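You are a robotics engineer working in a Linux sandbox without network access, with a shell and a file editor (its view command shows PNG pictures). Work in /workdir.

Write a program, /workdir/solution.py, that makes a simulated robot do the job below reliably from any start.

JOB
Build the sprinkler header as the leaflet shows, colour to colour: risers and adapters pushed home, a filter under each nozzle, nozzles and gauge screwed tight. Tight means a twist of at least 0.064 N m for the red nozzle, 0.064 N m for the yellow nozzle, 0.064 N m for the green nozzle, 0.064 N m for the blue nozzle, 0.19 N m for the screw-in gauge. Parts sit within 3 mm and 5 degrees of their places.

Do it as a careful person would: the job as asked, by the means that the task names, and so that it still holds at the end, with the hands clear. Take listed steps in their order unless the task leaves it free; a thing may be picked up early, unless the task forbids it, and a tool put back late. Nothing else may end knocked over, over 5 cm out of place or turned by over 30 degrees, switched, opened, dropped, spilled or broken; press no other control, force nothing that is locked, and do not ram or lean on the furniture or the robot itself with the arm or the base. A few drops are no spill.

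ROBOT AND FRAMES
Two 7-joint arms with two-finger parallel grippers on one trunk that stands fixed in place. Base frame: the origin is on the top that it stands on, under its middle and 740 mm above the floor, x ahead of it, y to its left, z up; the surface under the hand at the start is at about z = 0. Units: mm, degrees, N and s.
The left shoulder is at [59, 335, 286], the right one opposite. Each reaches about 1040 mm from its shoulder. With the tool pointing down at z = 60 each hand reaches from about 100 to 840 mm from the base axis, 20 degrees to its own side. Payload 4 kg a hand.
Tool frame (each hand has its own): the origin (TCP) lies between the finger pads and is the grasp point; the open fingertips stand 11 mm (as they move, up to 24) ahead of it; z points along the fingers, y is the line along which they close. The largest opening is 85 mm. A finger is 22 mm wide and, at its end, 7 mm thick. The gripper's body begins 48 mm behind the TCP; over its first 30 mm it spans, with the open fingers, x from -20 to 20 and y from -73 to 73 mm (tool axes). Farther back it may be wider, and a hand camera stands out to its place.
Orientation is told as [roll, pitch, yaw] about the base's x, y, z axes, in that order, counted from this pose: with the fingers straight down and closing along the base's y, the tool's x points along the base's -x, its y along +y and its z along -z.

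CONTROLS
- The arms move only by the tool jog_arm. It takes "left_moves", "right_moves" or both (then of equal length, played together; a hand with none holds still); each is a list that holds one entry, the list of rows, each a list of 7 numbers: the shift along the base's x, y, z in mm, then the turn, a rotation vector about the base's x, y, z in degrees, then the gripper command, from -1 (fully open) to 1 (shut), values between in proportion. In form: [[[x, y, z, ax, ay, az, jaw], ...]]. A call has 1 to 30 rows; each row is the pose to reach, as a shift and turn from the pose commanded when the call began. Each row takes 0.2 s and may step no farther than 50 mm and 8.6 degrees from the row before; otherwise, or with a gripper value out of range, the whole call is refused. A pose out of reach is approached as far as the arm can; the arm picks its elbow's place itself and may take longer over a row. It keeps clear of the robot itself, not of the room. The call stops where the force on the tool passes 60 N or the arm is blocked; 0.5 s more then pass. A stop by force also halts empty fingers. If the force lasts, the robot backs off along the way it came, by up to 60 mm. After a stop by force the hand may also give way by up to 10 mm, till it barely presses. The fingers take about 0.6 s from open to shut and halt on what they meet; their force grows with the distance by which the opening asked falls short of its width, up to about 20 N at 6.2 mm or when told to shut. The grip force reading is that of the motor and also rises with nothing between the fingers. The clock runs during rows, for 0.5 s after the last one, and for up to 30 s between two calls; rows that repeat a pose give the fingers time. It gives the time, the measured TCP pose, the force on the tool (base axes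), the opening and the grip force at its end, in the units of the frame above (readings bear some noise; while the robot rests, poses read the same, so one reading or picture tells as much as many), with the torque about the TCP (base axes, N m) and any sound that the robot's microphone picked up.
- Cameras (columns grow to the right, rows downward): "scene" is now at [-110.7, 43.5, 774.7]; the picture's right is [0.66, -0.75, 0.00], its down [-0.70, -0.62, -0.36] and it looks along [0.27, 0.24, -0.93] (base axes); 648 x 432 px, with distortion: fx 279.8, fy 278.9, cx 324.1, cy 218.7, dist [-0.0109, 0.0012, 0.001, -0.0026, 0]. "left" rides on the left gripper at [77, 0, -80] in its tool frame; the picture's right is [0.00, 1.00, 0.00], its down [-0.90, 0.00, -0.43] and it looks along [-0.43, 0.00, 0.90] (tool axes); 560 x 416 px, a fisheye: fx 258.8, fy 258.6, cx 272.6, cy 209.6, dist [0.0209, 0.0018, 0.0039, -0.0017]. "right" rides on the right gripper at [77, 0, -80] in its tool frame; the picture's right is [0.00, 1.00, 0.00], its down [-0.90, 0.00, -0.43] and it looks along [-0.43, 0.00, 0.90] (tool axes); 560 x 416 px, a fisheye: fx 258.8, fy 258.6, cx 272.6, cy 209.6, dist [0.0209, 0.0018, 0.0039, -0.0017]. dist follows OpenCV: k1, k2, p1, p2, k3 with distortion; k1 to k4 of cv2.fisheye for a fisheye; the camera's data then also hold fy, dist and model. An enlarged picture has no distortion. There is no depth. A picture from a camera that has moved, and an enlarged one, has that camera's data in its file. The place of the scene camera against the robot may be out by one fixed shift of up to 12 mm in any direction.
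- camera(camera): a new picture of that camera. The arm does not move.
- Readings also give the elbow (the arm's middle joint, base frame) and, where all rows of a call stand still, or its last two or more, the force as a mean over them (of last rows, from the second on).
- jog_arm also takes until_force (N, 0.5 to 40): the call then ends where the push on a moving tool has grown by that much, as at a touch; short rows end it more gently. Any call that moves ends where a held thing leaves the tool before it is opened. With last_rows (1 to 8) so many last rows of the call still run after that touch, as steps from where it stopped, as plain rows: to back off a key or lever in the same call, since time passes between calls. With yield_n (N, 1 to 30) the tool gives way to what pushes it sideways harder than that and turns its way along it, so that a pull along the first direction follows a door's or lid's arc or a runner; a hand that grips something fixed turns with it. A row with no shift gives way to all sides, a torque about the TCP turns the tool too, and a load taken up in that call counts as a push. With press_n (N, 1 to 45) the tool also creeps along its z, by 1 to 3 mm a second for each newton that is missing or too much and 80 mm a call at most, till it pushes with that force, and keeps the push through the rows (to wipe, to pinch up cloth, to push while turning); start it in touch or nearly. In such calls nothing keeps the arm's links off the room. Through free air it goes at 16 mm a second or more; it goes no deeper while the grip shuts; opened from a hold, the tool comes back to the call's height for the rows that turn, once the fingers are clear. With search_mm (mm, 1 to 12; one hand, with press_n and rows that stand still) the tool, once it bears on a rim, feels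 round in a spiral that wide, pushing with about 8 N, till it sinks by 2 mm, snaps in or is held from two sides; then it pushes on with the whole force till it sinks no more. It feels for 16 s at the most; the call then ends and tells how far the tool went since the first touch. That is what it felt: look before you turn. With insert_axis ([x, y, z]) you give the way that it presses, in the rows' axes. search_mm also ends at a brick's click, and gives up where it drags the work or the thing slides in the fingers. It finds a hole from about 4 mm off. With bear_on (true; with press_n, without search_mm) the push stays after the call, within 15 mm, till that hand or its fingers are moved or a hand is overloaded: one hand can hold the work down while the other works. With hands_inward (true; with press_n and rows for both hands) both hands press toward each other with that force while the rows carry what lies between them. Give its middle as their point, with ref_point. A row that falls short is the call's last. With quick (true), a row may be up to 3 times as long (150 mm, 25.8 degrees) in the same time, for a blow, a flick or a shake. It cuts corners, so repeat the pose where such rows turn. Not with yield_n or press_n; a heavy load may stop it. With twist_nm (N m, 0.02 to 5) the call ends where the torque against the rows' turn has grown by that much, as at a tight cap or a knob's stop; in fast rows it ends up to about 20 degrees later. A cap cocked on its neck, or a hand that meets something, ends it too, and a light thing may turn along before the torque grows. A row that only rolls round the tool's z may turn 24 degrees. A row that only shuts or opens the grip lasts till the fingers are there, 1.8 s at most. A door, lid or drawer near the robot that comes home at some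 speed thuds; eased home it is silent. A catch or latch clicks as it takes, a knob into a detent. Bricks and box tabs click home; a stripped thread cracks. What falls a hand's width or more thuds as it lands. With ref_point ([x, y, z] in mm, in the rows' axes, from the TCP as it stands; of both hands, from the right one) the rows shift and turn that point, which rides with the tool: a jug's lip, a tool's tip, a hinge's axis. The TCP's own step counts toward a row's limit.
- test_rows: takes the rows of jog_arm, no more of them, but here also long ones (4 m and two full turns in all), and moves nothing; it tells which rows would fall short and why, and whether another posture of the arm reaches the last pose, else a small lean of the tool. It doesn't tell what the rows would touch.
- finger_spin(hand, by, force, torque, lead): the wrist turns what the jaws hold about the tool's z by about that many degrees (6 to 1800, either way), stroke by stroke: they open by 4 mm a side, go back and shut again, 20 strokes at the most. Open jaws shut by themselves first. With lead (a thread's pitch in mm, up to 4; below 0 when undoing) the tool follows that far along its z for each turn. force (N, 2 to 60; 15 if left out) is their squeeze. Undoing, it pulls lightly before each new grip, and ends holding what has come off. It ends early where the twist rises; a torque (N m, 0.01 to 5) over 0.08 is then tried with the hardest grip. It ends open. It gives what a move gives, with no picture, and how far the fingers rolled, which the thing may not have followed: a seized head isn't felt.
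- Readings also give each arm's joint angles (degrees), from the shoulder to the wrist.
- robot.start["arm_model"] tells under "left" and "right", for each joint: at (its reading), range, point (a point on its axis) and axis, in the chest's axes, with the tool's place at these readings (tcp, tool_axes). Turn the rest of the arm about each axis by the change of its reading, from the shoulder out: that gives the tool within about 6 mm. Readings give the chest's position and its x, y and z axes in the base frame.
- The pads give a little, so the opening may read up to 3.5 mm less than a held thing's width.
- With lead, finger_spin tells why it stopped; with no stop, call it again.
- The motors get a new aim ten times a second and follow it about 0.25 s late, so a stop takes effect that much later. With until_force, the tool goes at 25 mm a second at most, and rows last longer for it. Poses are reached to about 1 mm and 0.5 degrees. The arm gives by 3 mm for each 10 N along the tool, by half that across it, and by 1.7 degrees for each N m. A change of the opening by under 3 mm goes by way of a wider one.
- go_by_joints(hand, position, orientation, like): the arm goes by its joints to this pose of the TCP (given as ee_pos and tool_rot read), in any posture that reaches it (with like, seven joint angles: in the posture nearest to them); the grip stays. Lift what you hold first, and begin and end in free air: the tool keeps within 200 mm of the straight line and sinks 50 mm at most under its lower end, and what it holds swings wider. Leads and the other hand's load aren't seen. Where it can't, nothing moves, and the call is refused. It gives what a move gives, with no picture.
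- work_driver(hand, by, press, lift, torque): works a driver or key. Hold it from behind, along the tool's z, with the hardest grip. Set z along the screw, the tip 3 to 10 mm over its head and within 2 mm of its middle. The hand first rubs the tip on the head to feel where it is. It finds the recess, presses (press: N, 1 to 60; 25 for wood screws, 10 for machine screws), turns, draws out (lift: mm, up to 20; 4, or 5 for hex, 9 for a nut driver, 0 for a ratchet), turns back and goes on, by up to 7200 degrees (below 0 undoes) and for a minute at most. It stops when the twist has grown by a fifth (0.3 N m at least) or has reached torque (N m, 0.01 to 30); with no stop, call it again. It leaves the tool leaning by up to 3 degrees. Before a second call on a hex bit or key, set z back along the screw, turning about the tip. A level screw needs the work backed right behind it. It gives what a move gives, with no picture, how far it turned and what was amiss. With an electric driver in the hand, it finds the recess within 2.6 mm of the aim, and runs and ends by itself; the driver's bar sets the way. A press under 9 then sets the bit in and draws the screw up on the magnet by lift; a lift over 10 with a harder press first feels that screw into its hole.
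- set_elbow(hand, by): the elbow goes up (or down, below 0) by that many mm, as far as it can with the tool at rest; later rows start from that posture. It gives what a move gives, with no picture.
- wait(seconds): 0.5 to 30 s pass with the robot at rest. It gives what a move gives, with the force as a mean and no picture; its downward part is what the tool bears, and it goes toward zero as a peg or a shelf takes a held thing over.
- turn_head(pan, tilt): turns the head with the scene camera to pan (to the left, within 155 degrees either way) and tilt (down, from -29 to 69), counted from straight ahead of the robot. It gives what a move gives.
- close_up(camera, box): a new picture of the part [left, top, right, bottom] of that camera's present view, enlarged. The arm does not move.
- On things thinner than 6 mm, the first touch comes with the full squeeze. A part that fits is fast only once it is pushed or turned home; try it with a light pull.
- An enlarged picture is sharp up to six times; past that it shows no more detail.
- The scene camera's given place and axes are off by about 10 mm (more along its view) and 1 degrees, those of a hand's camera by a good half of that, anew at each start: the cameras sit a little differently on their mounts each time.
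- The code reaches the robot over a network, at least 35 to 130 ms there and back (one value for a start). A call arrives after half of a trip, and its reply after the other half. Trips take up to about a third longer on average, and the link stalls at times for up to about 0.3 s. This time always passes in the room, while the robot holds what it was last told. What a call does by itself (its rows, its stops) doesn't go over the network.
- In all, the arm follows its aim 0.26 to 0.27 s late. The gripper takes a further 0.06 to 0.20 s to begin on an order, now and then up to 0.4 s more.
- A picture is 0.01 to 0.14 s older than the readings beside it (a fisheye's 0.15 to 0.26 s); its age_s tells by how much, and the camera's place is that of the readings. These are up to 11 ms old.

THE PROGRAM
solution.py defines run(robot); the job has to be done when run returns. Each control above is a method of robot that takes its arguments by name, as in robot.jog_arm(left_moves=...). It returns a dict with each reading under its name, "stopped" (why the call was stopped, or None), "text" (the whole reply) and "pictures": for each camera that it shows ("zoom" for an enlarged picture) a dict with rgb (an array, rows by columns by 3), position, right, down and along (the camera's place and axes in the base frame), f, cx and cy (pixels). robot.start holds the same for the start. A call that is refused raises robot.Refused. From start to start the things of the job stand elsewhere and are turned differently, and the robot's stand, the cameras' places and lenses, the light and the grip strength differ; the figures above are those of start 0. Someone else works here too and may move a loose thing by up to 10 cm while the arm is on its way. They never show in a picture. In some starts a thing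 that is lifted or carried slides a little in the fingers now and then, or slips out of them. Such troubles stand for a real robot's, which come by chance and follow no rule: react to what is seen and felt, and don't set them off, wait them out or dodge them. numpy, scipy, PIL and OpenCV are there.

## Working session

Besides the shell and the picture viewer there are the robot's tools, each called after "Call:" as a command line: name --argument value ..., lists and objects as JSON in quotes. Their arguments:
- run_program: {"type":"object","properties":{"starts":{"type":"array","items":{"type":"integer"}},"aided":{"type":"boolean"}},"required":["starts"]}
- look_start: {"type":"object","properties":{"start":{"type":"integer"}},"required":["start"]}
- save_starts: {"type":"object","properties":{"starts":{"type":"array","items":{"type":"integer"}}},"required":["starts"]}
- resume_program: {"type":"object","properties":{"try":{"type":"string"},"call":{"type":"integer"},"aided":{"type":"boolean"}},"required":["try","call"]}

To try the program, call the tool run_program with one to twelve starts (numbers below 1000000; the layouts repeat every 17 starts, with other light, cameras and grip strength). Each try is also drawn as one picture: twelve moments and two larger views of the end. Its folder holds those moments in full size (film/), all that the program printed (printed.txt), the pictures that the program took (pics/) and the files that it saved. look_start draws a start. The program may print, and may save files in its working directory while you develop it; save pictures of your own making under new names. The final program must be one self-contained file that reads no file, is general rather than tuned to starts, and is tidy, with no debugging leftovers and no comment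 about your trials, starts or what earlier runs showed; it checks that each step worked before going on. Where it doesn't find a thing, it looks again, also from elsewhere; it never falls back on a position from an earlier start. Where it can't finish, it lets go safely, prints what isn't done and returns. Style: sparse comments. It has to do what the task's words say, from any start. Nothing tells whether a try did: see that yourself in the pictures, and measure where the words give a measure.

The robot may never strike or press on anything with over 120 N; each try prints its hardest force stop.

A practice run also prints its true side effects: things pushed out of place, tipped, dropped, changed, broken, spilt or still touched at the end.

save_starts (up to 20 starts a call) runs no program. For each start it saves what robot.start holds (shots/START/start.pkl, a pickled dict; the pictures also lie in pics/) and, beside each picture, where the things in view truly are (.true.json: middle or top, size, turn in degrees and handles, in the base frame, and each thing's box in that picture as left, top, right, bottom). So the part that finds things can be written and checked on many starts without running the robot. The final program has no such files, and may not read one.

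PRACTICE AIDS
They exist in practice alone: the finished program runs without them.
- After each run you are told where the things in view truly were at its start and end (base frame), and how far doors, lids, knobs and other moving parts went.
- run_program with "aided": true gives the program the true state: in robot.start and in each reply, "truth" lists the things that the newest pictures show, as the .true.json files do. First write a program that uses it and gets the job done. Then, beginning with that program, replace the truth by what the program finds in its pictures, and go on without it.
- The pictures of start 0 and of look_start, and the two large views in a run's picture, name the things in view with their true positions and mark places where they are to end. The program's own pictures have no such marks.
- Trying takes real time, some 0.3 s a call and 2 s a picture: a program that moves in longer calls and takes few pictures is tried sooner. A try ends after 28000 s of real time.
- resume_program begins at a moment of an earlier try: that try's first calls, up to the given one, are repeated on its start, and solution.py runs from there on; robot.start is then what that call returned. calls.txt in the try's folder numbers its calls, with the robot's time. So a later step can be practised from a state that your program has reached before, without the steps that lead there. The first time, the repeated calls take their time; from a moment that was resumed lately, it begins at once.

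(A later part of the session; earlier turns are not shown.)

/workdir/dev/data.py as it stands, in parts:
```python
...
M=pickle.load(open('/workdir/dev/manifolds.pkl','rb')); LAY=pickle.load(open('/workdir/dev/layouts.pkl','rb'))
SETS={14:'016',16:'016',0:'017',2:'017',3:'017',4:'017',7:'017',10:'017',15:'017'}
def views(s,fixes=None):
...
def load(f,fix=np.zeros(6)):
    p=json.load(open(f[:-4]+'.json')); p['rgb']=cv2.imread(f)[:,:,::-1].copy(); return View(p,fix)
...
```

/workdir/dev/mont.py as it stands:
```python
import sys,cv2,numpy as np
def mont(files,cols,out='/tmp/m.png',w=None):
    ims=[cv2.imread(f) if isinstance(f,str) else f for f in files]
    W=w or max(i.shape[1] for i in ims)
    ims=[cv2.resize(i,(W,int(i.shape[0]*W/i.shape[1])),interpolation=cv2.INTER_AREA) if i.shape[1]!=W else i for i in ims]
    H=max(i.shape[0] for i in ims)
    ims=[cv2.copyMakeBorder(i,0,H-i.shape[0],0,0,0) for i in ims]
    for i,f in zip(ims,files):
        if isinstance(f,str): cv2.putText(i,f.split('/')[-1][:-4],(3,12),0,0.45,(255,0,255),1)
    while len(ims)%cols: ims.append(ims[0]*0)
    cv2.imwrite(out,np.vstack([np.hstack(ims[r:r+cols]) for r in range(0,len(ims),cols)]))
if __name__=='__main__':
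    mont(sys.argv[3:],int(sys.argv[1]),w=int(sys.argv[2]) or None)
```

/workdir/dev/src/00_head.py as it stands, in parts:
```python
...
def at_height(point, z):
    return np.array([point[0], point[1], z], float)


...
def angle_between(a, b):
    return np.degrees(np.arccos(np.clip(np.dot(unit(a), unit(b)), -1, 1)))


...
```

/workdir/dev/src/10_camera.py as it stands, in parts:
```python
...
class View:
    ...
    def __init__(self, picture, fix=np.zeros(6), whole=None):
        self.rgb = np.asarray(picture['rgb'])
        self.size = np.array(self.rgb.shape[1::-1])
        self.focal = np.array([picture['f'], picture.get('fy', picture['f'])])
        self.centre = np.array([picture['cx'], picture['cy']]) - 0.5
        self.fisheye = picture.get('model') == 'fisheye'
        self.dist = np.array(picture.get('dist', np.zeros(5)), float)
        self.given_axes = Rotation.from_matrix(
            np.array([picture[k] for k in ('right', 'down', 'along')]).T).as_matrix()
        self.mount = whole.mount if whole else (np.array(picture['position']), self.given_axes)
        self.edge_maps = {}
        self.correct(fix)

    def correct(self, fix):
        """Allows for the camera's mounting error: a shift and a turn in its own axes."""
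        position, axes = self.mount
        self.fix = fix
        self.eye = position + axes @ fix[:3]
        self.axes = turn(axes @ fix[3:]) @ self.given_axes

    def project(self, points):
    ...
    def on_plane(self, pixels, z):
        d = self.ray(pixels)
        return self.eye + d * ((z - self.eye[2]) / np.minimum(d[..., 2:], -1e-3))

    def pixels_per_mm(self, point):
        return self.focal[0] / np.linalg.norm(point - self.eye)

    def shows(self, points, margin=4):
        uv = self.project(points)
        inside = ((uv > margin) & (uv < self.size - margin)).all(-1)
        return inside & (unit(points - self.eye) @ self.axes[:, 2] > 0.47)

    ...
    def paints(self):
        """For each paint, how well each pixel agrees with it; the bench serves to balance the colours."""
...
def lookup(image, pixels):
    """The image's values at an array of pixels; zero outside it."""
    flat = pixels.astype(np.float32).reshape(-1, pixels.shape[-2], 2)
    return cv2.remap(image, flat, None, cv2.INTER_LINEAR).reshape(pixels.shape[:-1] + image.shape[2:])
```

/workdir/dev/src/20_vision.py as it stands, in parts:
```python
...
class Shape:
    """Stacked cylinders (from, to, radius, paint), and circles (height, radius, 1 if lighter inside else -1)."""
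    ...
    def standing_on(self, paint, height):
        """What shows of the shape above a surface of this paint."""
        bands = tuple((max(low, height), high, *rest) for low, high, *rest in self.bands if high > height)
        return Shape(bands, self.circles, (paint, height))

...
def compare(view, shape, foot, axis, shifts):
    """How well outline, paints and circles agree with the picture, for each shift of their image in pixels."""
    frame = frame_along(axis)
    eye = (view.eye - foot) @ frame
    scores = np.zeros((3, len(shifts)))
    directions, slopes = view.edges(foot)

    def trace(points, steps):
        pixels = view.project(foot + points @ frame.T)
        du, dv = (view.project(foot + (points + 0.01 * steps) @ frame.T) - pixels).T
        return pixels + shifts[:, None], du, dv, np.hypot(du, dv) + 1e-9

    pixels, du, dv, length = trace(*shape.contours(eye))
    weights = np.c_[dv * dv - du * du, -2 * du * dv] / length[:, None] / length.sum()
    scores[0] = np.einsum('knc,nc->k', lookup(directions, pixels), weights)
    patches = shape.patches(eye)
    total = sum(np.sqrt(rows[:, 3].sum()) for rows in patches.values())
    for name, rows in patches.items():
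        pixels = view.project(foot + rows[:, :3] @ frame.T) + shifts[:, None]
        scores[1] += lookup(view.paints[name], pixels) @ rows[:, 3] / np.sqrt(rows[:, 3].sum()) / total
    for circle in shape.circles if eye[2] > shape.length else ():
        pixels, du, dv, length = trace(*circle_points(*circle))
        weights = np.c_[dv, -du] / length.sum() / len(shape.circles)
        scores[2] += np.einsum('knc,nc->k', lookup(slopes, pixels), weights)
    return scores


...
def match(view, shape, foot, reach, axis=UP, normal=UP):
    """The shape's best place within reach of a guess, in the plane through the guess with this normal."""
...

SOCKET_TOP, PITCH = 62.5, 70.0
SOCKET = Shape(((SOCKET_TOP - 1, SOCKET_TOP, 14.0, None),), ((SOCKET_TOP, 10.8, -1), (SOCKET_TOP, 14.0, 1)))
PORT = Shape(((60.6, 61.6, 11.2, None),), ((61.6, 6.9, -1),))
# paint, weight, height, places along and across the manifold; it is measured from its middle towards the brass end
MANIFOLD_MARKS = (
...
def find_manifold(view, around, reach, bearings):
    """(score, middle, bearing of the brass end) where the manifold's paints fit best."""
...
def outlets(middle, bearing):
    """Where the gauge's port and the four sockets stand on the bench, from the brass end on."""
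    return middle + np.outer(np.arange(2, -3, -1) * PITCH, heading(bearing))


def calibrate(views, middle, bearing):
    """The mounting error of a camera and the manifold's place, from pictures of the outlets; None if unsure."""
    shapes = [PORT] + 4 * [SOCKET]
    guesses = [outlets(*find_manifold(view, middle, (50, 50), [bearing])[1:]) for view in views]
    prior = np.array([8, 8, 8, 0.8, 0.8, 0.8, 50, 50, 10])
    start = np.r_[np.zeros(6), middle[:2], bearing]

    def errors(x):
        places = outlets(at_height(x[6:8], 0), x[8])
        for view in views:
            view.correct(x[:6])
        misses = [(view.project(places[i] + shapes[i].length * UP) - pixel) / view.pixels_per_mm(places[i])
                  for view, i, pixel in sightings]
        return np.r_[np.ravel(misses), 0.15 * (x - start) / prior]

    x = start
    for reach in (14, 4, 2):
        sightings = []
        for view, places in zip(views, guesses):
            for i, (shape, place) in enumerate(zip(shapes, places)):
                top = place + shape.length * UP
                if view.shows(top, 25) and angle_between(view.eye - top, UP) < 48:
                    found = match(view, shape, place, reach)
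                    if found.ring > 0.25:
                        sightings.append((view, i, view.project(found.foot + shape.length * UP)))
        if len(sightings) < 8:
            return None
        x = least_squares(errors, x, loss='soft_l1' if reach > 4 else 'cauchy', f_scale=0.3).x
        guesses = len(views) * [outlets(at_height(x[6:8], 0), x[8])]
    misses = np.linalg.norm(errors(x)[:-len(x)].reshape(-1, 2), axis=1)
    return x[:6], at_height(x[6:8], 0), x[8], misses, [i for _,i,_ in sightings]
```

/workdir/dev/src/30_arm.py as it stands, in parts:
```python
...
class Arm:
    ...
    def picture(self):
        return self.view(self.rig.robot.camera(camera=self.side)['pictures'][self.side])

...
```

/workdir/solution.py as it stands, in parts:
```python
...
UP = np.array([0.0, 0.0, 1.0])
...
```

View /workdir/start0/pics/000_scene.png

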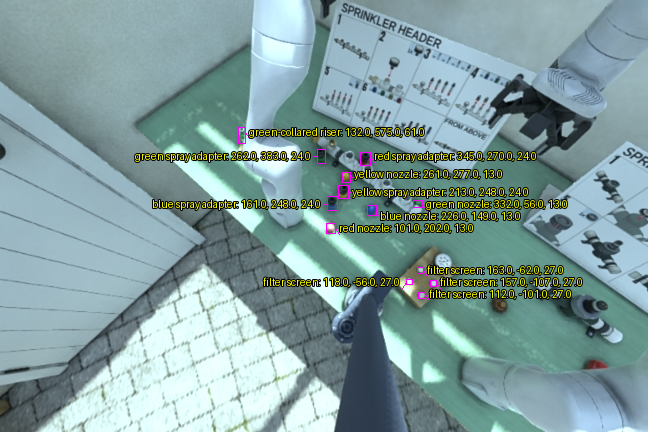

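```bash
cd /workdir; cat > /tmp/a.py <<'E'
exec(open('/workdir/dev/data.py').read())
ims=[]
for s in SETS:
    V=views(s)
    cv2.imwrite(f'/tmp/lf{s}.png',V['scene','leaflet'].rgb[:,:,::-1]); print(s,V['scene','leaflet'].rgb.shape)
print(LAY[0].keys() if isinstance(LAY[0],dict) else LAY[0])
E
python3 /tmp/a.py; python3 dev/mont.py 3 640 /tmp/lf{0,2,3,4,7,10,14,15,16}.png; ls shots/0 shots/0/pics
```

```text
shots/0:
pics
start.pkl

shots/0/pics:
000_left.json
000_left.png
000_left.true.json
000_right.json
000_right.png
000_right.true.json
000_scene.json
000_scene.png
000_scene.true.jsonTraceback (most recent call last):
  File "/tmp/a.py", line 5, in <module>
    cv2.imwrite(f'/tmp/lf{s}.png',V['scene','leaflet'].rgb[:,:,::-1]); print(s,V['scene','leaflet'].rgb.shape)
                                  ~^^^^^^^^^^^^^^^^^^^
KeyError: ('scene', 'leaflet')
[ WARN:0@0.021] global loadsave.cpp:275 findDecoder imread_('/tmp/lf0.png'): can't open/read file: check file path/integrity
[ WARN:0@0.021] global loadsave.cpp:275 findDecoder imread_('/tmp/lf2.png'): can't open/read file: check file path/integrity
[ WARN:0@0.021] global loadsave.cpp:275 findDecoder imread_('/tmp/lf3.png'): can't open/read file: check file path/integrity
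[ WARN:0@0.021] global loadsave.cpp:275 findDecoder imread_('/tmp/lf4.png'): can't open/read file: check file path/integrity
[ WARN:0@0.021] global loadsave.cpp:275 findDecoder imread_('/tmp/lf7.png'): can't open/read file: check file path/integrity
[ WARN:0@0.021] global loadsave.cpp:275 findDecoder imread_('/tmp/lf10.png'): can't open/read file: check file path/integrity
[ WARN:0@0.021] global loadsave.cpp:275 findDecoder imread_('/tmp/lf14.png'): can't open/read file: check file path/integrity
[ WARN:0@0.021] global loadsave.cpp:275 findDecoder imread_('/tmp/lf15.png'): can't open/read file: check file path/integrity
[ WARN:0@0.021] global loadsave.cpp:275 findDecoder imread_('/tmp/lf16.png'): can't open/read file: check file path/integrity
Traceback (most recent call last):
  File "/workdir/dev/mont.py", line 13, in <module>
    mont(sys.argv[3:],int(sys.argv[1]),w=int(sys.argv[2]) or None)
    ~~~~^^^^^^^^^^^^^^^^^^^^^^^^^^^^^^^^^^^^^^^^^^^^^^^^^^^^^^^^^^
  File "/workdir/dev/mont.py", line 5, in mont
    ims=[cv2.resize(i,(W,int(i.shape[0]*W/i.shape[1])),interpolation=cv2.INTER_AREA) if i.shape[1]!=W else i for i in ims]
                                                                                        ^^^^^^^
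AttributeError: 'NoneType' object has no attribute 'shape'
```

```bash
cd /workdir; cat > /tmp/a.py <<'E'
exec(open('/workdir/dev/data.py').read())
fs=[]
for s in SETS:
    V=views(s); print(s,[k for k in V if k[0]=='scene'])
    if ('scene','leaflet') in V:
        cv2.imwrite(f'/tmp/lf{s}.png',V['scene','leaflet'].rgb[:,:,::-1]); fs.append(f'/tmp/lf{s}.png')
mont(fs,3,w=640)
print(LAY[0].keys() if isinstance(LAY[0],dict) else LAY[0])
E
python3 /tmp/a.py
```

```text
14 []
16 [('scene', 'scene'), ('scene', 'leaflet')]
0 [('scene', 'scene'), ('scene', 'leaflet')]
2 [('scene', 'scene'), ('scene', 'leaflet')]
3 [('scene', 'scene'), ('scene', 'leaflet')]
4 [('scene', 'scene'), ('scene', 'leaflet')]
7 [('scene', 'scene'), ('scene', 'leaflet')]
10 [('scene', 'scene'), ('scene', 'leaflet')]
15 [('scene', 'scene'), ('scene', 'leaflet')]
[('bn', (226.0, 149.0, 13.0), -92.0), ('ba', (161.0, 248.0, 24.0), -123.0), ('br', (214.0, 554.0, 70.0), -59.0), ('fs', (112.0, -101.0, 27.0), -98.0), ('fs', (118.0, -56.0, 27.0), -98.0), ('fs', (157.0, -107.0, 27.0), -98.0), ('fs', (163.0, -62.0, 27.0), -98.0), ('gn', (332.0, 56.0, 13.0), -66.0), ('ga', (262.0, 383.0, 24.0), -115.0), ('gr', (132.0, 575.0, 61.0), -59.0), ('rn', (101.0, 202.0, 13.0), -114.0), ('ra', (345.0, 270.0, 24.0), -81.0), ('rr', (162.0, 523.0, 43.0), -59.0), ('yn', (261.0, 277.0, 13.0), -97.0), ('ya', (213.0, 248.0, 24.0), -95.0), ('yr', (183.0, 605.0, 52.0), -59.0)]
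```

View /tmp/m.png

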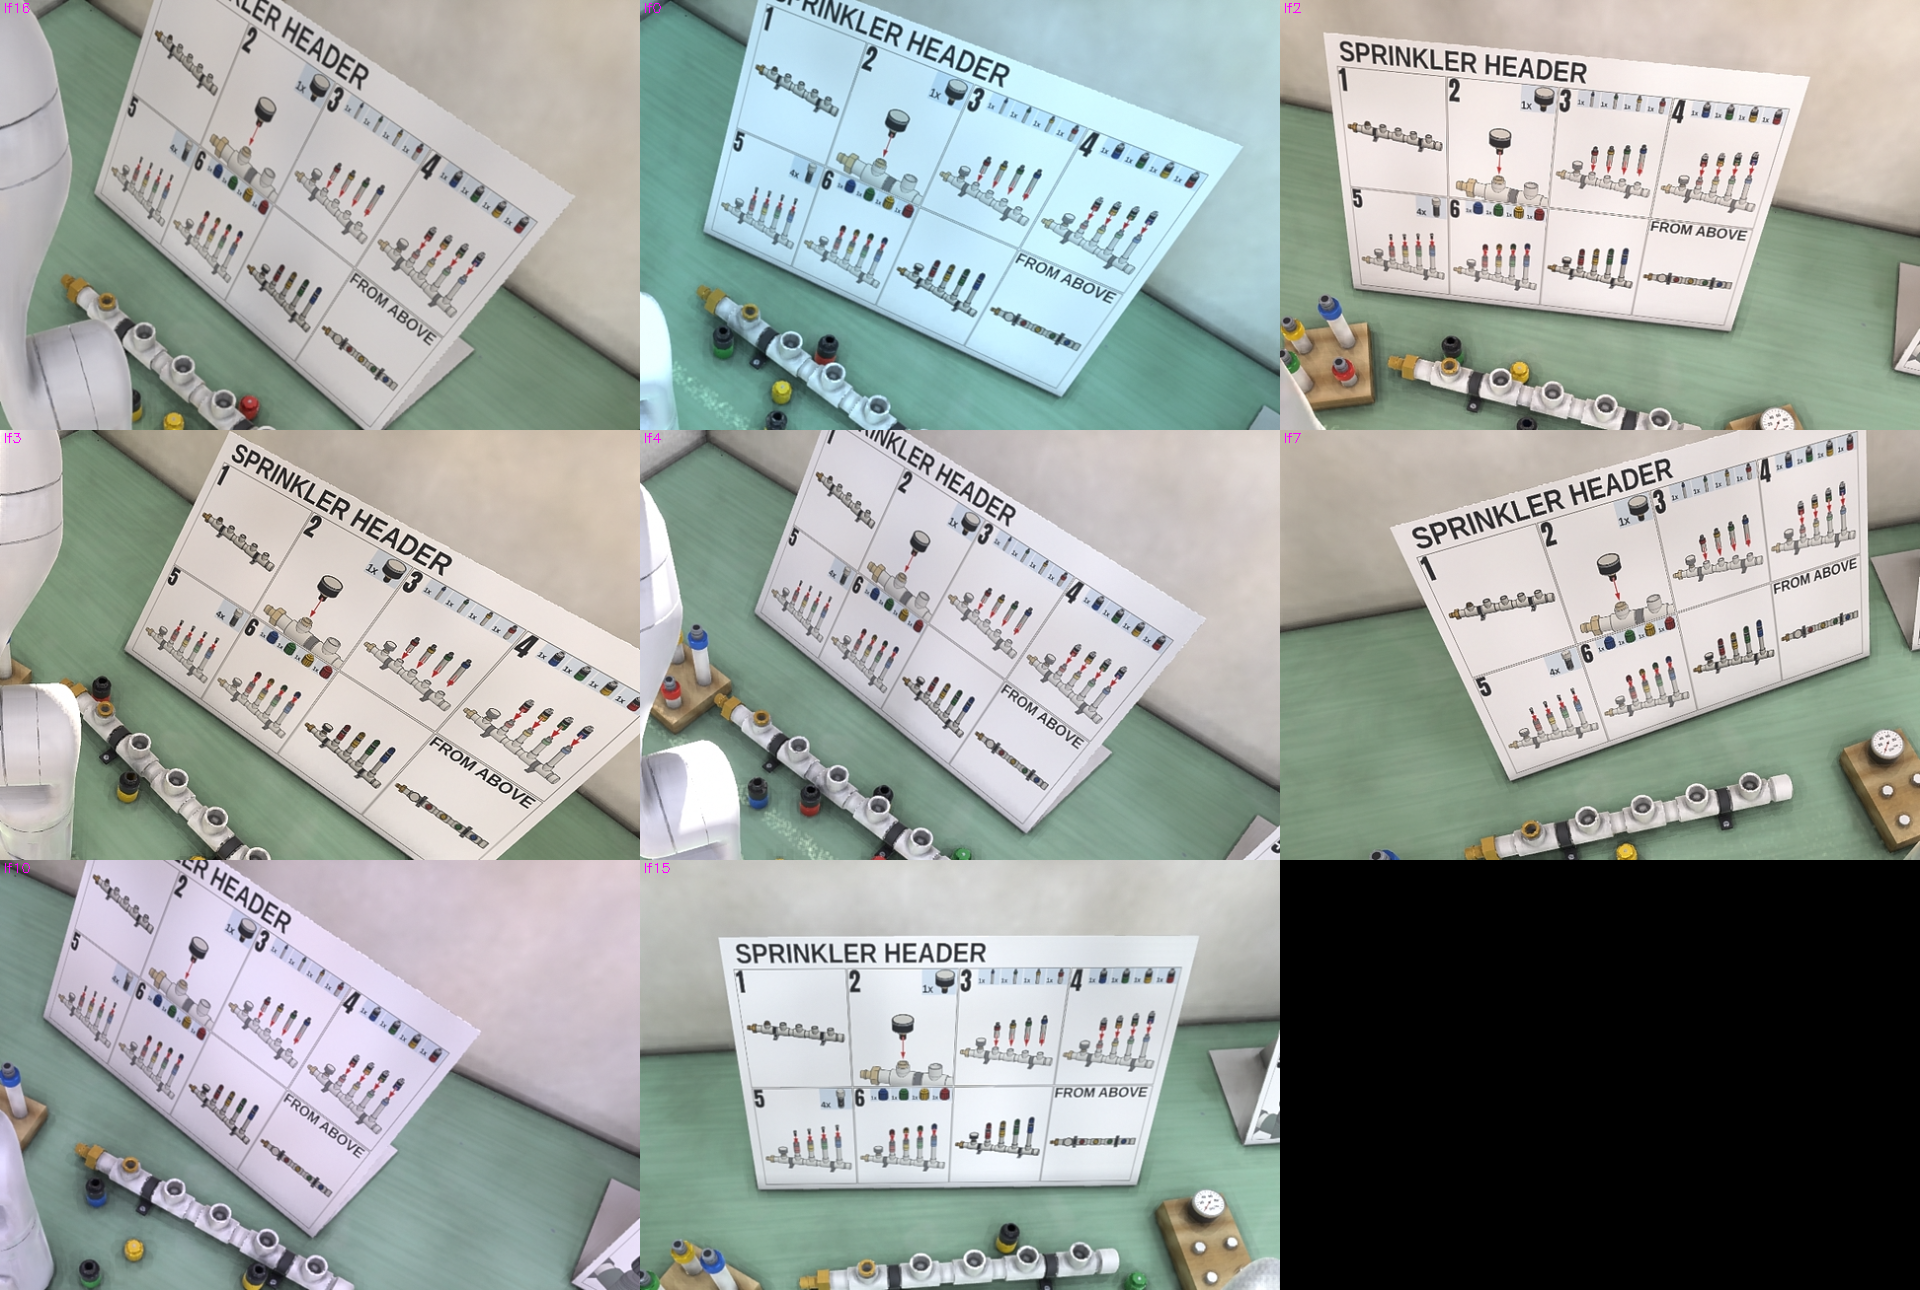

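```bash
cd /workdir; grep -h -n "finger_spin" runs/*/calls.txt | sort -u | cut -c1-200 | head -20; for r in 006 007 008 013 014 015; do echo == $r; tail -n 12 runs/${r}_start6/printed.txt | cut -c1-260; done
```

```text
18:18 101.2 s finger_spin
18:18 98.2 s finger_spin
21:21 161.5 s finger_spin
21:21 166.3 s finger_spin
24:24 223.6 s finger_spin
24:24 239.5 s finger_spin
258:258 606.2 s finger_spin
259:259 617.8 s finger_spin
292:292 599.6 s finger_spin
294:294 608.5 s finger_spin
== 006
move [ 279.7 -236.7   65. ] 7.7 [278.6, -236.7, 65.9] [0.0, 0.0, 0.0] F [-0.2, 0.2, -0.6] T [-0.05, -0.01, 0.0] gap 64.5 0.0  
grip 9.6 [278.6, -236.6, 65.8] [0.1, 0.0, 0.0] F [0.8, 0.1, 0.6] T [0.02, -0.03, 0.02] gap 42.8 30.7  
rel [0, 0, 30]  10.8 [278.2, -237.3, 94.6] [0.1, 0.0, 0.0] F [0.1, 0.3, 1.0] T [0.04, 0.01, 0.02] gap 42.8 31.1  
rel [0, 0, 60]  12.0 [279.0, -237.2, 152.8] [0.2, 0.1, 0.0] F [0.8, 0.4, -1.6] T [-0.02, 0.02, 0.01] gap 42.8 30.3  
move [250.8 219.1 112. ] 16.6 [250.2, 218.4, 113.4] [0.1, 0.0, 0.0] F [0.1, 0.3, -0.8] T [-0.01, 0.0, 0.02] gap 42.8 30.6  
rel [0, 0, -25] {'until_force': 4} 18.0 [250.6, 218.0, 108.8] [0.1, 0.0, 0.0] F [-0.5, 0.4, -0.4] T [-0.04, 0.02, 0.0] gap 42.8 30.8 stopped in row 4 (left hand): the force on the tool changed by as much as was asked; the commanded pose now lies on the row's l
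rel [0, 0, 0] {'press_n': 6, 'search_mm': 3} 35.2 [247.1, 220.0, 107.7] [0.2, 0.2, -0.7] F [-4.4, -8.2, 4.0] T [-0.17, -0.01, 0.03] gap 42.3 29.6  ['the left tool went since the first touch: [-3.3, 1.8, -1.2]']
finger_spin{'hand': 'left', 'by': 720, 'force': 30, 'torque': 0.25, 'lead': 1.5} 101.2 [250.1, 219.8, 104.8] [0.8, 0.1, 0.2] F [-0.2, -0.5, -0.3] T [0.05, 0.02, 0.03] gap 63.3 0.0  ['fingers rolled: 720.0', 'strokes: 6']
finger_spin{'hand': 'left', 'by': 720, 'force': 30, 'torque': 0.25, 'lead': 1.5} 166.3 [250.1, 219.5, 103.5] [0.5, 0.3, 0.1] F [0.1, -0.4, -0.3] T [0.0, 0.01, -0.01] gap 63.3 0.1  ['fingers rolled: 720.0', 'strokes: 6']
finger_spin{'hand': 'left', 'by': 720, 'force': 30, 'torque': 0.25, 'lead': 1.5} 239.5 [249.6, 219.4, 102.2] [0.1, -0.6, 71.7] F [-0.2, 0.2, 0.1] T [0.0, 0.04, 0.02] gap 62.4 0.0 the twist at the wrist rose to the torque asked for ['fingers rolled: 686.0', 'st
== 007
  File "solution.py", line 92, in rel
    return s.jog(h,rows+rows[-1:]*hold,'rel %s %s'%(d,kw or ''),quiet,**kw)
           ~~~~~^^^^^^^^^^^^^^^^^^^^^^^^^^^^^^^^^^^^^^^^^^^^^^^^^^^^^^^^^^^
  File "solution.py", line 75, in jog
    s.r=s.robot.jog_arm(**{h+'_moves':[[[float(x) for x in q] for q in rows]]},**kw)
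        ~~~~~~~~~~~~~~~^^^^^^^^^^^^^^^^^^^^^^^^^^^^^^^^^^^^^^^^^^^^^^^^^^^^^^^^^^^^^
    return self._answer()
           ~~~~~~~~~~~~^^
Refused: row 1 steps farther than a row can; nothing moved
== 008
rel [0, 0, -2]  406.7 [320.7, -263.4, 383.1] [0.0, -0.2, 5.5] F [-1.0, -0.6, 0.7] T [0.0, 0.02, 0.0] gap 0.0 25.1  ['hardest press of base, trunk or arm so far: 37 N', 'stops so far: 1']
rel [0, 0, -2]  407.9 [321.0, -263.7, 380.2] [-0.1, -0.2, 5.5] F [0.5, -0.1, 0.5] T [0.03, -0.03, 0.05] gap 0.0 24.8  ['hardest press of base, trunk or arm so far: 37 N', 'stops so far: 1']
rel [0, 0, -2]  409.1 [320.8, -262.5, 378.3] [-0.1, -0.2, 5.5] F [-0.1, -0.5, 0.7] T [0.01, -0.01, 0.0] gap 0.0 25.1  ['hardest press of base, trunk or arm so far: 37 N', 'stops so far: 1']
rel [0, 0, -2]  410.3 [321.6, -262.3, 376.8] [0.0, -0.2, 5.5] F [0.4, -0.2, -0.5] T [0.01, -0.02, -0.02] gap 0.0 25.4  ['hardest press of base, trunk or arm so far: 37 N', 'stops so far: 1']
rel [0, 0, -2]  411.5 [321.4, -262.5, 374.7] [-0.1, -0.2, 5.5] F [-0.6, -0.2, -0.4] T [0.04, -0.02, 0.0] gap 0.0 25.0  ['hardest press of base, trunk or arm so far: 37 N', 'stops so far: 1']
rel [0, 0, -2]  412.7 [321.4, -262.4, 372.8] [0.0, -0.2, 5.5] F [-0.1, -0.5, 0.2] T [0.04, -0.02, -0.01] gap 0.0 25.3  ['hardest press of base, trunk or arm so far: 37 N', 'stops so far: 1']
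rel [0, 0, -2]  413.8 [322.6, -262.2, 370.2] [0.0, -0.2, 5.5] F [-0.9, -0.2, -0.8] T [-0.01, 0.02, -0.01] gap 0.0 24.5  ['hardest press of base, trunk or arm so far: 37 N', 'stops so far: 1']
rel [0, 0, -2]  415.1 [322.3, -262.4, 367.9] [-0.1, -0.2, 5.5] F [0.1, 0.4, 0.9] T [0.0, 0.05, -0.01] gap 0.0 24.8  ['hardest press of base, trunk or arm so far: 37 N', 'stops so far: 1']
rel [0, 0, -2]  416.3 [322.5, -262.4, 366.8] [0.0, -0.2, 5.5] F [0.3, -0.2, 0.1] T [-0.02, -0.01, 0.0] gap 0.0 24.8  ['hardest press of base, trunk or arm so far: 37 N', 'stops so far: 1']
rel [0, 0, -2]  417.5 [322.6, -262.5, 364.4] [-0.1, -0.2, 5.5] F [0.0, -0.8, 1.4] T [0.02, 0.03, 0.0] gap 0.0 25.0  ['hardest press of base, trunk or arm so far: 37 N', 'stops so far: 1']
rel [0, 0, -2]  418.7 [322.6, -262.4, 362.6] [-0.1, -0.2, 5.5] F [0.6, -0.1, -0.8] T [0.0, -0.03, 0.0] gap 0.0 24.7  ['hardest press of base, trunk or arm so far: 37 N', 'stops so far: 1']
rel [0, 0, -2]  419.9 [322.6, -262.4, 360.6] [-0.1, -0.2, 5.5] F [0.3, 0.2, 0.4] T [0.01, 0.0, 0.01] gap 0.0 25.0  ['hardest press of base, trunk or arm so far: 37 N', 'stops so far: 1']
== 013
rel [0, 0, 0] {'twist_nm': 0.06, 'press_n': 3} 481.8 [250.9, -60.4, 214.6] [-0.1, 0.2, -26.5] F [0.0, 1.4, 0.3] T [0.04, 0.02, -0.04] gap 24.5 30.7 stopped in row 10 (left hand): the torque grew by the amount 
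roll -240 481.8 [250.9 -60.4 214.6] [-0.1, 0.2, -26.5] [0.0, 1.4, 0.3] -0.04 [ 71  22  11  97  -5  62 147] stopped in row 10 (left hand): the torque grew by the amount asked; th 
step 483.1 [250.8 -60.3 214.6] [-0.1, 0.2, -29.9] [0.0, 0.4, 0.6] 0.03 [ 71  22  10  97  -4  62 150]  
step 484.5 [250.9 -60.3 214.6] [-0.1, 0.3, -33.8] [0.2, -0.7, -0.2] 0.03 [ 70  22   9  97  -4  62 154]  
step 485.9 [250.7 -60.3 214.6] [-0.1, 0.3, -38.0] [-0.3, 0.1, 0.1] 0.05 [ 69  22   8  97  -4  62 158]  
step 487.3 [250.7 -60.2 214.6] [-0.1, 0.3, -41.9] [-0.3, 0.9, -0.3] 0.02 [ 68  22   6  97  -3  62 161]  
step 488.7 [250.7 -60.2 214.6] [-0.1, 0.3, -46.1] [-0.7, 0.3, 0.6] 0.06 [ 68  22   5  96  -2  62 165]  
step 490.1 [251.1 -60.2 214.6] [-0.2, 0.3, -50.1] [0.1, 0.9, 0.4] 0.03 [ 67  22   4  96  -2  62 168]  
step 491.5 [251.  -60.1 214.6] [-0.2, 0.3, -54.0] [-0.3, -1.0, 0.0] 0.07 [ 66  22   3  96  -2  62 172]  
step 492.9 [250.9 -60.1 214.6] [-0.2, 0.3, -58.2] [-0.6, 0.1, -0.5] 0.07 [ 65  22   2  96  -1  62 176]  
step 494.3 [250.9 -60.1 214.6] [-0.1, 0.3, -61.9] [-1.1, -0.7, 0.2] 0.04 [ 58  23  -8  96   3  62 175]  
step 495.7 [251.4 -60.5 214.6] [-0.1, 0.4, -66.1] [-0.1, 0.1, -0.2] 0.02 [ 52  24 -17  96   7  62 175]  
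== 014
tq [0.05, -0.02, -0.02, -0.01, 0.0, 0.04, -0.03, 0.0] 0.0012500000000000007
tq [-0.03, 0.02, 0.0, 0.0] -0.0024999999999999996
roll -30 1 {} 534.4 [251.  -60.2 219.3] [-0.1, 0.2, 30.2] [-0.9, -0.6, -0.8] 0.0 [ 57  22 -10  96   4  62  82]  
tq [0.01, -0.03, 0.01, 0.0, 0.02, 0.05, 0.02, -0.02] 0.0075000000000000015
roll -30 2 {'twist_nm': 0.08} 546.5 [250.5 -60.2 219.1] [-0.2, 0.1, 0.2] [0.4, -0.6, 1.6] 0.01 [ 52  23 -17  96   7  62 109]  
tq [0.01, 0.02, 0.0, 0.01] 0.01
roll -60 5 {'twist_nm': 0.08} 560.5 [250.3 -59.8 219.1] [-0.2, 0.2, -0.1] [-0.4, 0.1, 0.3] -0.02 [ 52  23 -16  96   7  62 110]  
tq [-0.04, -0.03, -0.02, -0.01] -0.025
roll -40 20 {'twist_nm': 0.08} 565.9 [251.2 -60.3 218.9] [0.0, 0.2, -40.0] [-1.3, 1.9, -2.5] -0.02 [ 33  29 -46  95  22  66 135]  
tq [-0.02, 0.01, -0.02, 0.0] -0.0075
spin 606.2 [251.6 -59.9 219.1] [0.3, 0.2, 56.1] [0.2, 0.0, -0.8] 0.0 [ 39  26 -35  95  16  64  45] the twist at the wrist rose to the torque asked for ['fingers rolled: 185.0', 'strokes: 4']
spin 617.8 [251.7 -59.8 219.1] [0.3, 0.3, 54.1] [-0.2, -0.6, 0.3] 0.01 [ 39  26 -36  95  16  64  47] the twist at the wrist rose to the torque asked for ['fingers rolled: 2.0', 'strokes: 2']
== 015
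tq 0.043
roll -20 2 {'twist_nm': 0.08} [250.5 -60.9 213.4] -117.3 [0.9, 0.1, -0.7] 0.09 24.5   [(-97.0, 107.0, 0), (-139.0, 176.0, 0), (-58.0, 204.0, 0)]
tq 0.03
roll -20 2 {'twist_nm': 0.08} [250.3 -60.9 213.4] -137.6 [-0.3, -0.2, -0.8] 0.05 24.5   [(-98.0, 107.0, 0), (-157.0, 176.0, 0), (-79.0, 204.0, 0)]
tq 0.005
rel [0, 0, 0] {'twist_nm': 0.08} 567.9 [250.3, -61.0, 213.4] [-0.3, 0.0, -144.0] F [-0.4, 0.5, 0.4] T [0.01, 0.01, -0.07] gap 24.5 30.7 stopped in row 3 (left hand): the torque grew by the amount  
roll -40 8 {'twist_nm': 0.08} [250.3 -61.  213.4] -144.0 [-0.4, 0.5, 0.4] -0.07 24.5  asked; the commanded pose is   [(-98.0, 107.0, 0), (-163.0, 176.0, 0), (-85.0, 204.0, 0)]
tq -0.008
roll 105 24 {} [250.1 -60.8 213. ] -39.0 [-0.2, 0.1, -0.2] 0.0 36.5   [(-98.0, 107.0, 0), (-163.0, 176.0, 0), (-85.0, 204.0, 0)]
shut [250.6 -60.6 213.3] -39.0 [0.9, 0.3, 1.6] 0.02 23.9   [(-98.0, 107.0, 0), (-163.0, 176.0, 0), (-85.0, 204.0, 0)]
spin [250.5 -60.5 213.2] -56.4 [-0.3, -0.5, 0.0] 0.03 37.1 he twist at the wrist rose to  ['fingers rolled: 12.0', 'strokes: 3'] [(-98.0, 107.0, 0), (178.0, 176.0, 0), (-104.0, 204.0, 0)]
spin [249.9 -60.5 213.5] -176.2 [-0.1, -0.4, -0.1] -0.02 36.1  ['fingers rolled: 120.0', 'strokes: 2'] [(-98.0, 107.0, 0), (59.0, 176.0, 1), (136.0, 204.0, 1)]
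```

```bash
cd /workdir
python3 - <<'E'
import re
p='/workdir/dev/src/10_camera.py'; s=open(p).read()
s=s.replace("""        self.mount = whole.mount if whole else (np.array(picture['position']), self.given_axes)
""","""        self.whole = whole or self
        self.mount = whole.mount if whole else (np.array(picture['position']), self.given_axes)
""")
open(p,'w').write(s)

p='/workdir/dev/src/20_vision.py'; s=open(p).read()
s=s.replace("""SOCKET_TOP, PITCH = 62.5, 70.0
""","""SOCKET_TOP, PORT_TOP, PITCH = 62.5, 61.6, 70.0
""")
s=s.replace("""PORT = Shape(((60.6, 61.6, 11.2, None),), ((61.6, 6.9, -1),))
""","")
i=s.index("def calibrate(")
s=s[:i]+'''def calibrate(views, middle, bearing):
    """A camera's mounting error and the manifold's middle and bearing, from close-ups of the sockets; None if unsure."""
    guesses = [outlets(*find_manifold(view.whole, middle, (50, 50), [bearing])[1:]) for view in views]
    spread = np.array([8, 8, 8, 0.8, 0.8, 0.8, 50, 50, 10])
    x = start = np.r_[np.zeros(6), middle[:2], bearing]

    def errors(x):
        tops = outlets(at_height(x[6:8], SOCKET_TOP), x[8])
        for view in views:
            view.correct(x[:6])
        misses = [(view.project(tops[i]) - pixel) / view.pixels_per_mm(tops[i]) for view, i, pixel in sightings]
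        return np.r_[np.ravel(misses), 0.1 * (x - start) / spread]

    for reach in (16, 4, 2):
        sightings = []
        for (view, places), i in itertools.product(zip(views, guesses), range(1, 5)):
            top = places[i] + SOCKET_TOP * UP
            if view.shows(top, 12 * view.pixels_per_mm(top)) and angle_between(view.eye - top, UP) < 48:
                found = match(view, SOCKET, places[i], reach)
                if found.ring > 0.25:
                    sightings.append((view, i, view.project(found.foot + SOCKET_TOP * UP)))
        if len(sightings) < 4:
            return None
        x = least_squares(errors, x, loss='soft_l1' if reach > 4 else 'cauchy', f_scale=0.3).x
        guesses = len(views) * [outlets(at_height(x[6:8], 0), x[8])]
    agree = np.linalg.norm(errors(x)[:-len(x)].reshape(-1, 2), axis=1) < 0.5
    good = [view for (view, _, _), ok in zip(sightings, agree) if ok]
    if len(good) >= 7 and sum(good.count(view) >= 2 for view in views) >= 3:
        return x[:6], at_height(x[6:8], 0), x[8]


'''
open(p,'w').write(s)
E
cat > /tmp/a.py <<'E'
exec(open('/workdir/dev/data.py').read())
F=pickle.load(open('/workdir/dev/fixes.pkl','rb'))
ims=[]
for s in (0,2,3,4,7,10,15,16):
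    V=views(s,F)
    for k in (('right','rack'),):
        v=V[k]; fs=[np.array(p[1]) for p in LAY[s] if p[0]=='fs']
        c=v.project(np.mean(fs,0)).astype(int); r=70
        im=cv2.resize(v.rgb[max(c[1]-r,0):c[1]+r,max(c[0]-r,0):c[0]+r,::-1],(480,480),interpolation=cv2.INTER_CUBIC); cv2.imwrite(f'/tmp/f{s}.png',im); ims.append(f'/tmp/f{s}.png')
mont(ims,4,w=400)
E
python3 /tmp/a.py
```

```text
(no output)
```

View /tmp/m.png

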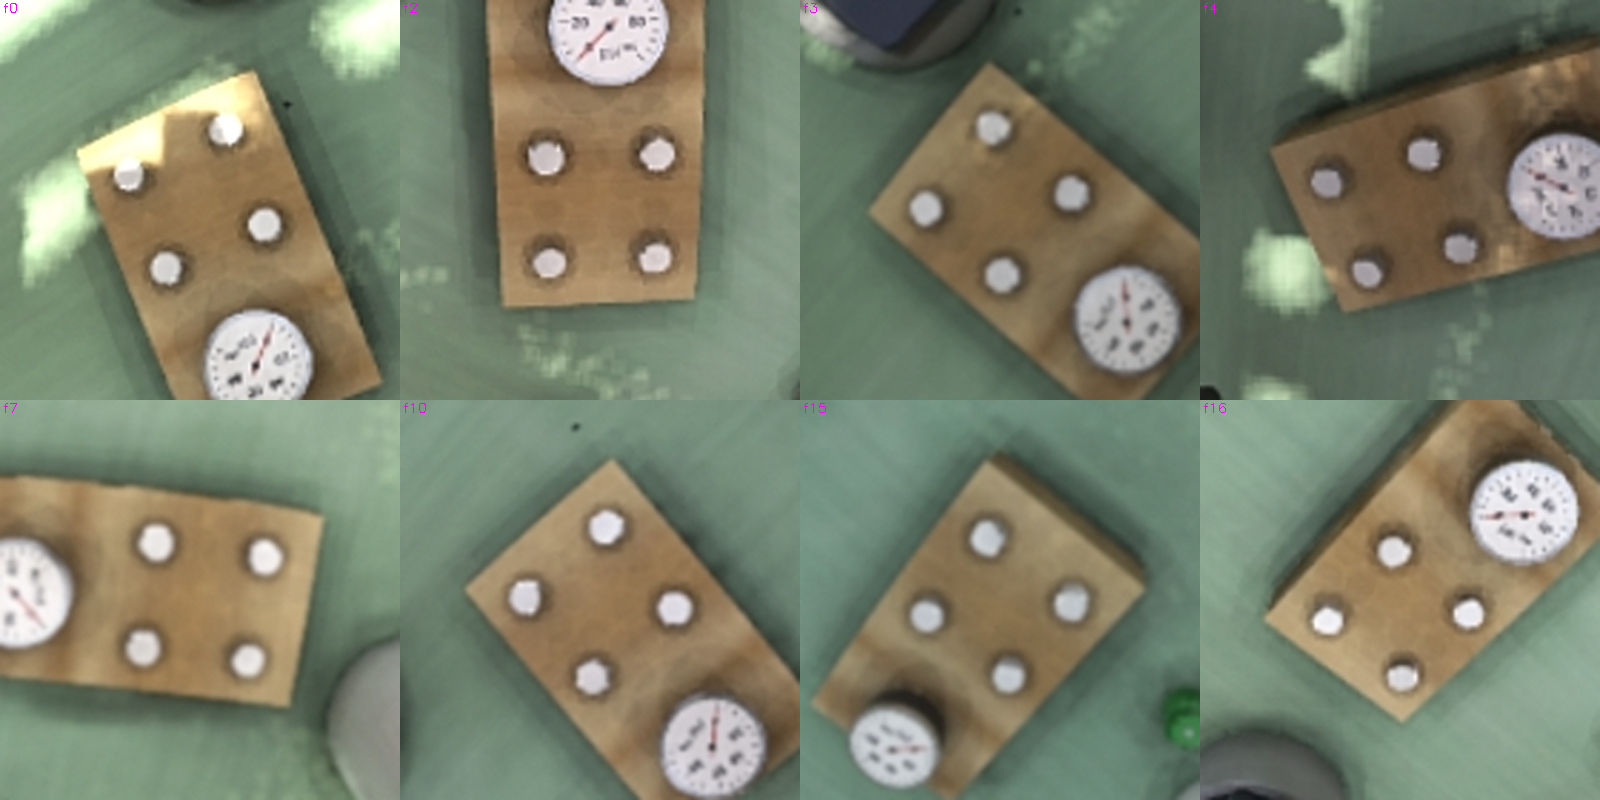

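```bash
cd /workdir; python3 - <<'E'
p='/workdir/dev/src/20_vision.py'; s=open(p).read()
s=s.replace("""    scores = np.zeros((3, len(shifts)))
""","""    scores = np.outer([0.0, 1.0, 0.0], np.ones(len(shifts)))
""")
s=s.replace("""        scores[1] += lookup(view.paints[name], pixels) @ rows[:, 3] / np.sqrt(rows[:, 3].sum()) / total
""","""        area = rows[:, 3].sum()
        scores[1] *= (0.03 + lookup(view.paints[name], pixels) @ rows[:, 3] / area) ** (np.sqrt(area) / total)
""")
open(p,'w').write(s)
E
cat > dev/src/25_parts.py <<'E'
# ---------------------------------------------------------------- the parts

ORDER = ('red', 'yellow', 'green', 'blue')
RISER_LENGTH = dict(zip(ORDER, (65.0, 83.0, 101.0, 119.0)))
RACK_TOP = 30.0


@dataclass(frozen=True)
class Kind:
    width: float  # between the fingers
    reach: float  # of the fingertips below its top
    overlap: float  # of its foot with what it is fitted to
    racked: float = 0.0  # height of its foot in a rack
    thread: float = 0.0  # how much of the overlap is screwed
    torque: float = 0.0


KINDS = {
    'gauge': Kind(42.8, 20.5, 9.6, racked=18.0, thread=9.0, torque=0.28),
    'riser': Kind(27.4, 27.5, 15.0, racked=10.0),
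    'adapter': Kind(27.2, 28.5, 15.0),
    'filter': Kind(13.7, 7.5, 21.0, racked=12.0),
    'nozzle': Kind(24.4, 19.5, 18.0, thread=4.8, torque=0.085),
}


def shape_of(name, colour):
    n = RISER_LENGTH.get(colour, 0)
    return {
        'gauge': Shape(((0, 22, 6.5, 'brass'), (22, 39, 21.3, 'black'), (39, 44, 21.5, 'grey')),
                       ((44, 19.7, 1), (44, 1.6, -1))),
        'riser': Shape(((0, n - 29, 10.7, 'grey'), (n - 29, n - 15, 13.7, colour), (n - 15, n, 7.8, None)),
                       ((n, 5.0, -1),)),
        'adapter': Shape(((0, 22.5, 13.3, colour), (22.5, 39.5, 13.3, 'black'), (39.5, 48, 8.2, 'black')),
                         ((48, 5.6, -1),)),
        'filter': Shape(((0, 21, 5.3, None), (21, 30, 7.0, 'grey')), ((30, 7.0, 1),)),
        'nozzle': Shape(((0, 21, 12.1, colour), (21, 25, 8.3, colour)), ((25, 1.8, 1),)),
    }[name]


def blobs(view, paint, z, least, most):
    """The middles of patches of a paint, taken to lie at height z, whose area in square mm is in range."""
    _, _, stats, pixels = cv2.connectedComponentsWithStats((view.paints[paint] > 0.5).astype(np.uint8))
    points = view.on_plane(pixels, z)
    areas = stats[:, cv2.CC_STAT_AREA] * (np.linalg.norm(points - view.eye, axis=1) / view.focal[0]) ** 2
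    return points[1:][((areas > least) & (areas < most) & view.shows(points))[1:]]


@dataclass(eq=False)
class Part:
    name: str
    colour: str = None
    foot: np.ndarray = None
    axis: np.ndarray = field(default_factory=UP.copy)
    lost: bool = True

    def __post_init__(self):
        self.kind, self.shape = KINDS[self.name], shape_of(self.name, self.colour)

    def __str__(self):
        return f'{self.colour} {self.name}' if self.colour else self.name

    def looks(self, racked):
        return self.shape.standing_on('brass', RACK_TOP - self.kind.racked) if racked else self.shape.standing_on('bench', 0)

    def block(self):
        top = self.foot + self.shape.length * self.axis
        return self.foot, top, self.shape.radius, max(top[2], self.foot[2]) + self.shape.radius * np.hypot(*self.axis[:2])

    def spot(self, view, wanted):
        """All that may be this part, at places that are `wanted`."""
        foot = self.kind.racked
        if self.colour:
            low, high = next(band[:2] for band in self.shape.bands if band[3] == self.colour)
            seeds = blobs(view, self.colour, foot + (low + high) / 2, 25, 2500)
        else:
            area = np.pi * self.shape.radius ** 2
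            seeds = blobs(view, 'white', foot + self.shape.length, 0.3 * area, 3 * area)
        return [match(view, self.looks(foot), at_height(seed, foot), 14) for seed in seeds if wanted(seed)]


E
cat > /tmp/a.py <<'E'
exec(open('/workdir/dev/data.py').read())
import time
F=pickle.load(open('/workdir/dev/fixes.pkl','rb'))
for s in (0,2,3,4,7,10,15,16):
    V=views(s,F); m=np.array([*M[s][:2],0]); t=time.time()
    out=[]
    for name,col in [('filter',None)]+[(n,c) for n in ('riser','adapter','nozzle') for c in ORDER]:
        p=Part(name,col); key='fs' if col is None else col[0]+name[0]
        T=[np.array(x[1]) for x in LAY[s] if x[0]==key]
        ms=[x for k,v in V.items() if k[0]!='scene' and k[1][-1]!='z' for x in p.spot(v,lambda q:abs(q[1]-m[1])<470 and -330<q[0]-m[0]<130)]
        tr=[max([x.score for x in ms if np.linalg.norm((x.foot-t_)[:2])<8],default=0) for t_ in T]
        fa=max([x.score for x in ms if min(np.linalg.norm((x.foot-t_)[:2]) for t_ in T)>15],default=0)
        out.append(f'{key} {min(tr):.2f}/{fa:.2f}')
    print(s,' '.join(out),round(time.time()-t))
E
python3 /tmp/a.py
```

```text
0 fs 0.65/0.60 rr 1.12/0.16 yr 0.60/0.18 gr 0.88/0.27 br 0.98/0.21 ra 1.21/0.41 ya 1.35/0.35 ga 1.32/0.25 ba 1.40/0.34 rn 1.02/0.44 yn 1.27/0.59 gn 1.03/0.49 bn 1.33/0.53 13
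2 fs 0.83/0.57 rr 0.95/0.13 yr 0.75/0.25 gr 0.77/0.20 br 0.90/0.24 ra 1.29/0.37 ya 1.42/0.58 ga 1.29/0.56 ba 1.28/0.52 rn 1.30/0.57 yn 1.07/0.63 gn 1.09/0.47 bn 1.35/0.48 11
3 fs 0.90/0.39 rr 0.90/0.18 yr 0.81/0.25 gr 0.95/0.13 br 0.76/0.12 ra 1.22/0.25 ya 1.09/0.43 ga 1.38/0.60 ba 1.33/0.36 rn 1.35/0.40 yn 1.27/0.50 gn 1.21/0.51 bn 1.28/0.64 10
4 fs 0.88/0.54 rr 0.73/0.15 yr 0.77/0.20 gr 0.88/0.20 br 0.85/0.13 ra 1.10/0.20 ya 0.94/0.26 ga 1.26/0.43 ba 1.40/0.56 rn 1.25/0.28 yn 1.11/0.25 gn 1.18/0.52 bn 1.26/0.50 12
7 fs 0.76/0.58 rr 0.76/0.11 yr 0.63/0.22 gr 0.95/0.12 br 0.94/0.09 ra 1.20/0.25 ya 1.25/0.25 ga 1.26/0.61 ba 1.31/0.31 rn 1.22/0.58 yn 1.28/0.41 gn 1.17/0.55 bn 1.30/0.60 11
10 fs 0.92/0.53 rr 0.75/0.14 yr 0.44/0.23 gr 0.84/0.19 br 0.85/0.19 ra 1.29/0.23 ya 1.20/0.24 ga 1.34/0.58 ba 1.21/0.38 rn 1.31/0.52 yn 1.30/0.32 gn 1.15/0.60 bn 1.16/0.48 10
15 fs 0.68/0.61 rr 0.74/0.22 yr 0.73/0.27 gr 1.00/0.13 br 0.88/0.14 ra 1.41/0.25 ya 1.36/0.25 ga 1.37/0.47 ba 1.41/0.30 rn 1.30/0.47 yn 1.32/0.41 gn 0.99/0.56 bn 1.29/0.58 10
16 fs 0.75/0.63 rr 0.76/0.10 yr 0.85/0.24 gr 0.65/0.12 br 0.96/0.12 ra 1.30/0.25 ya 1.41/0.34 ga 1.35/0.34 ba 1.40/0.44 rn 1.22/0.48 yn 1.15/0.51 gn 1.03/0.51 bn 0.99/0.59 12
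```

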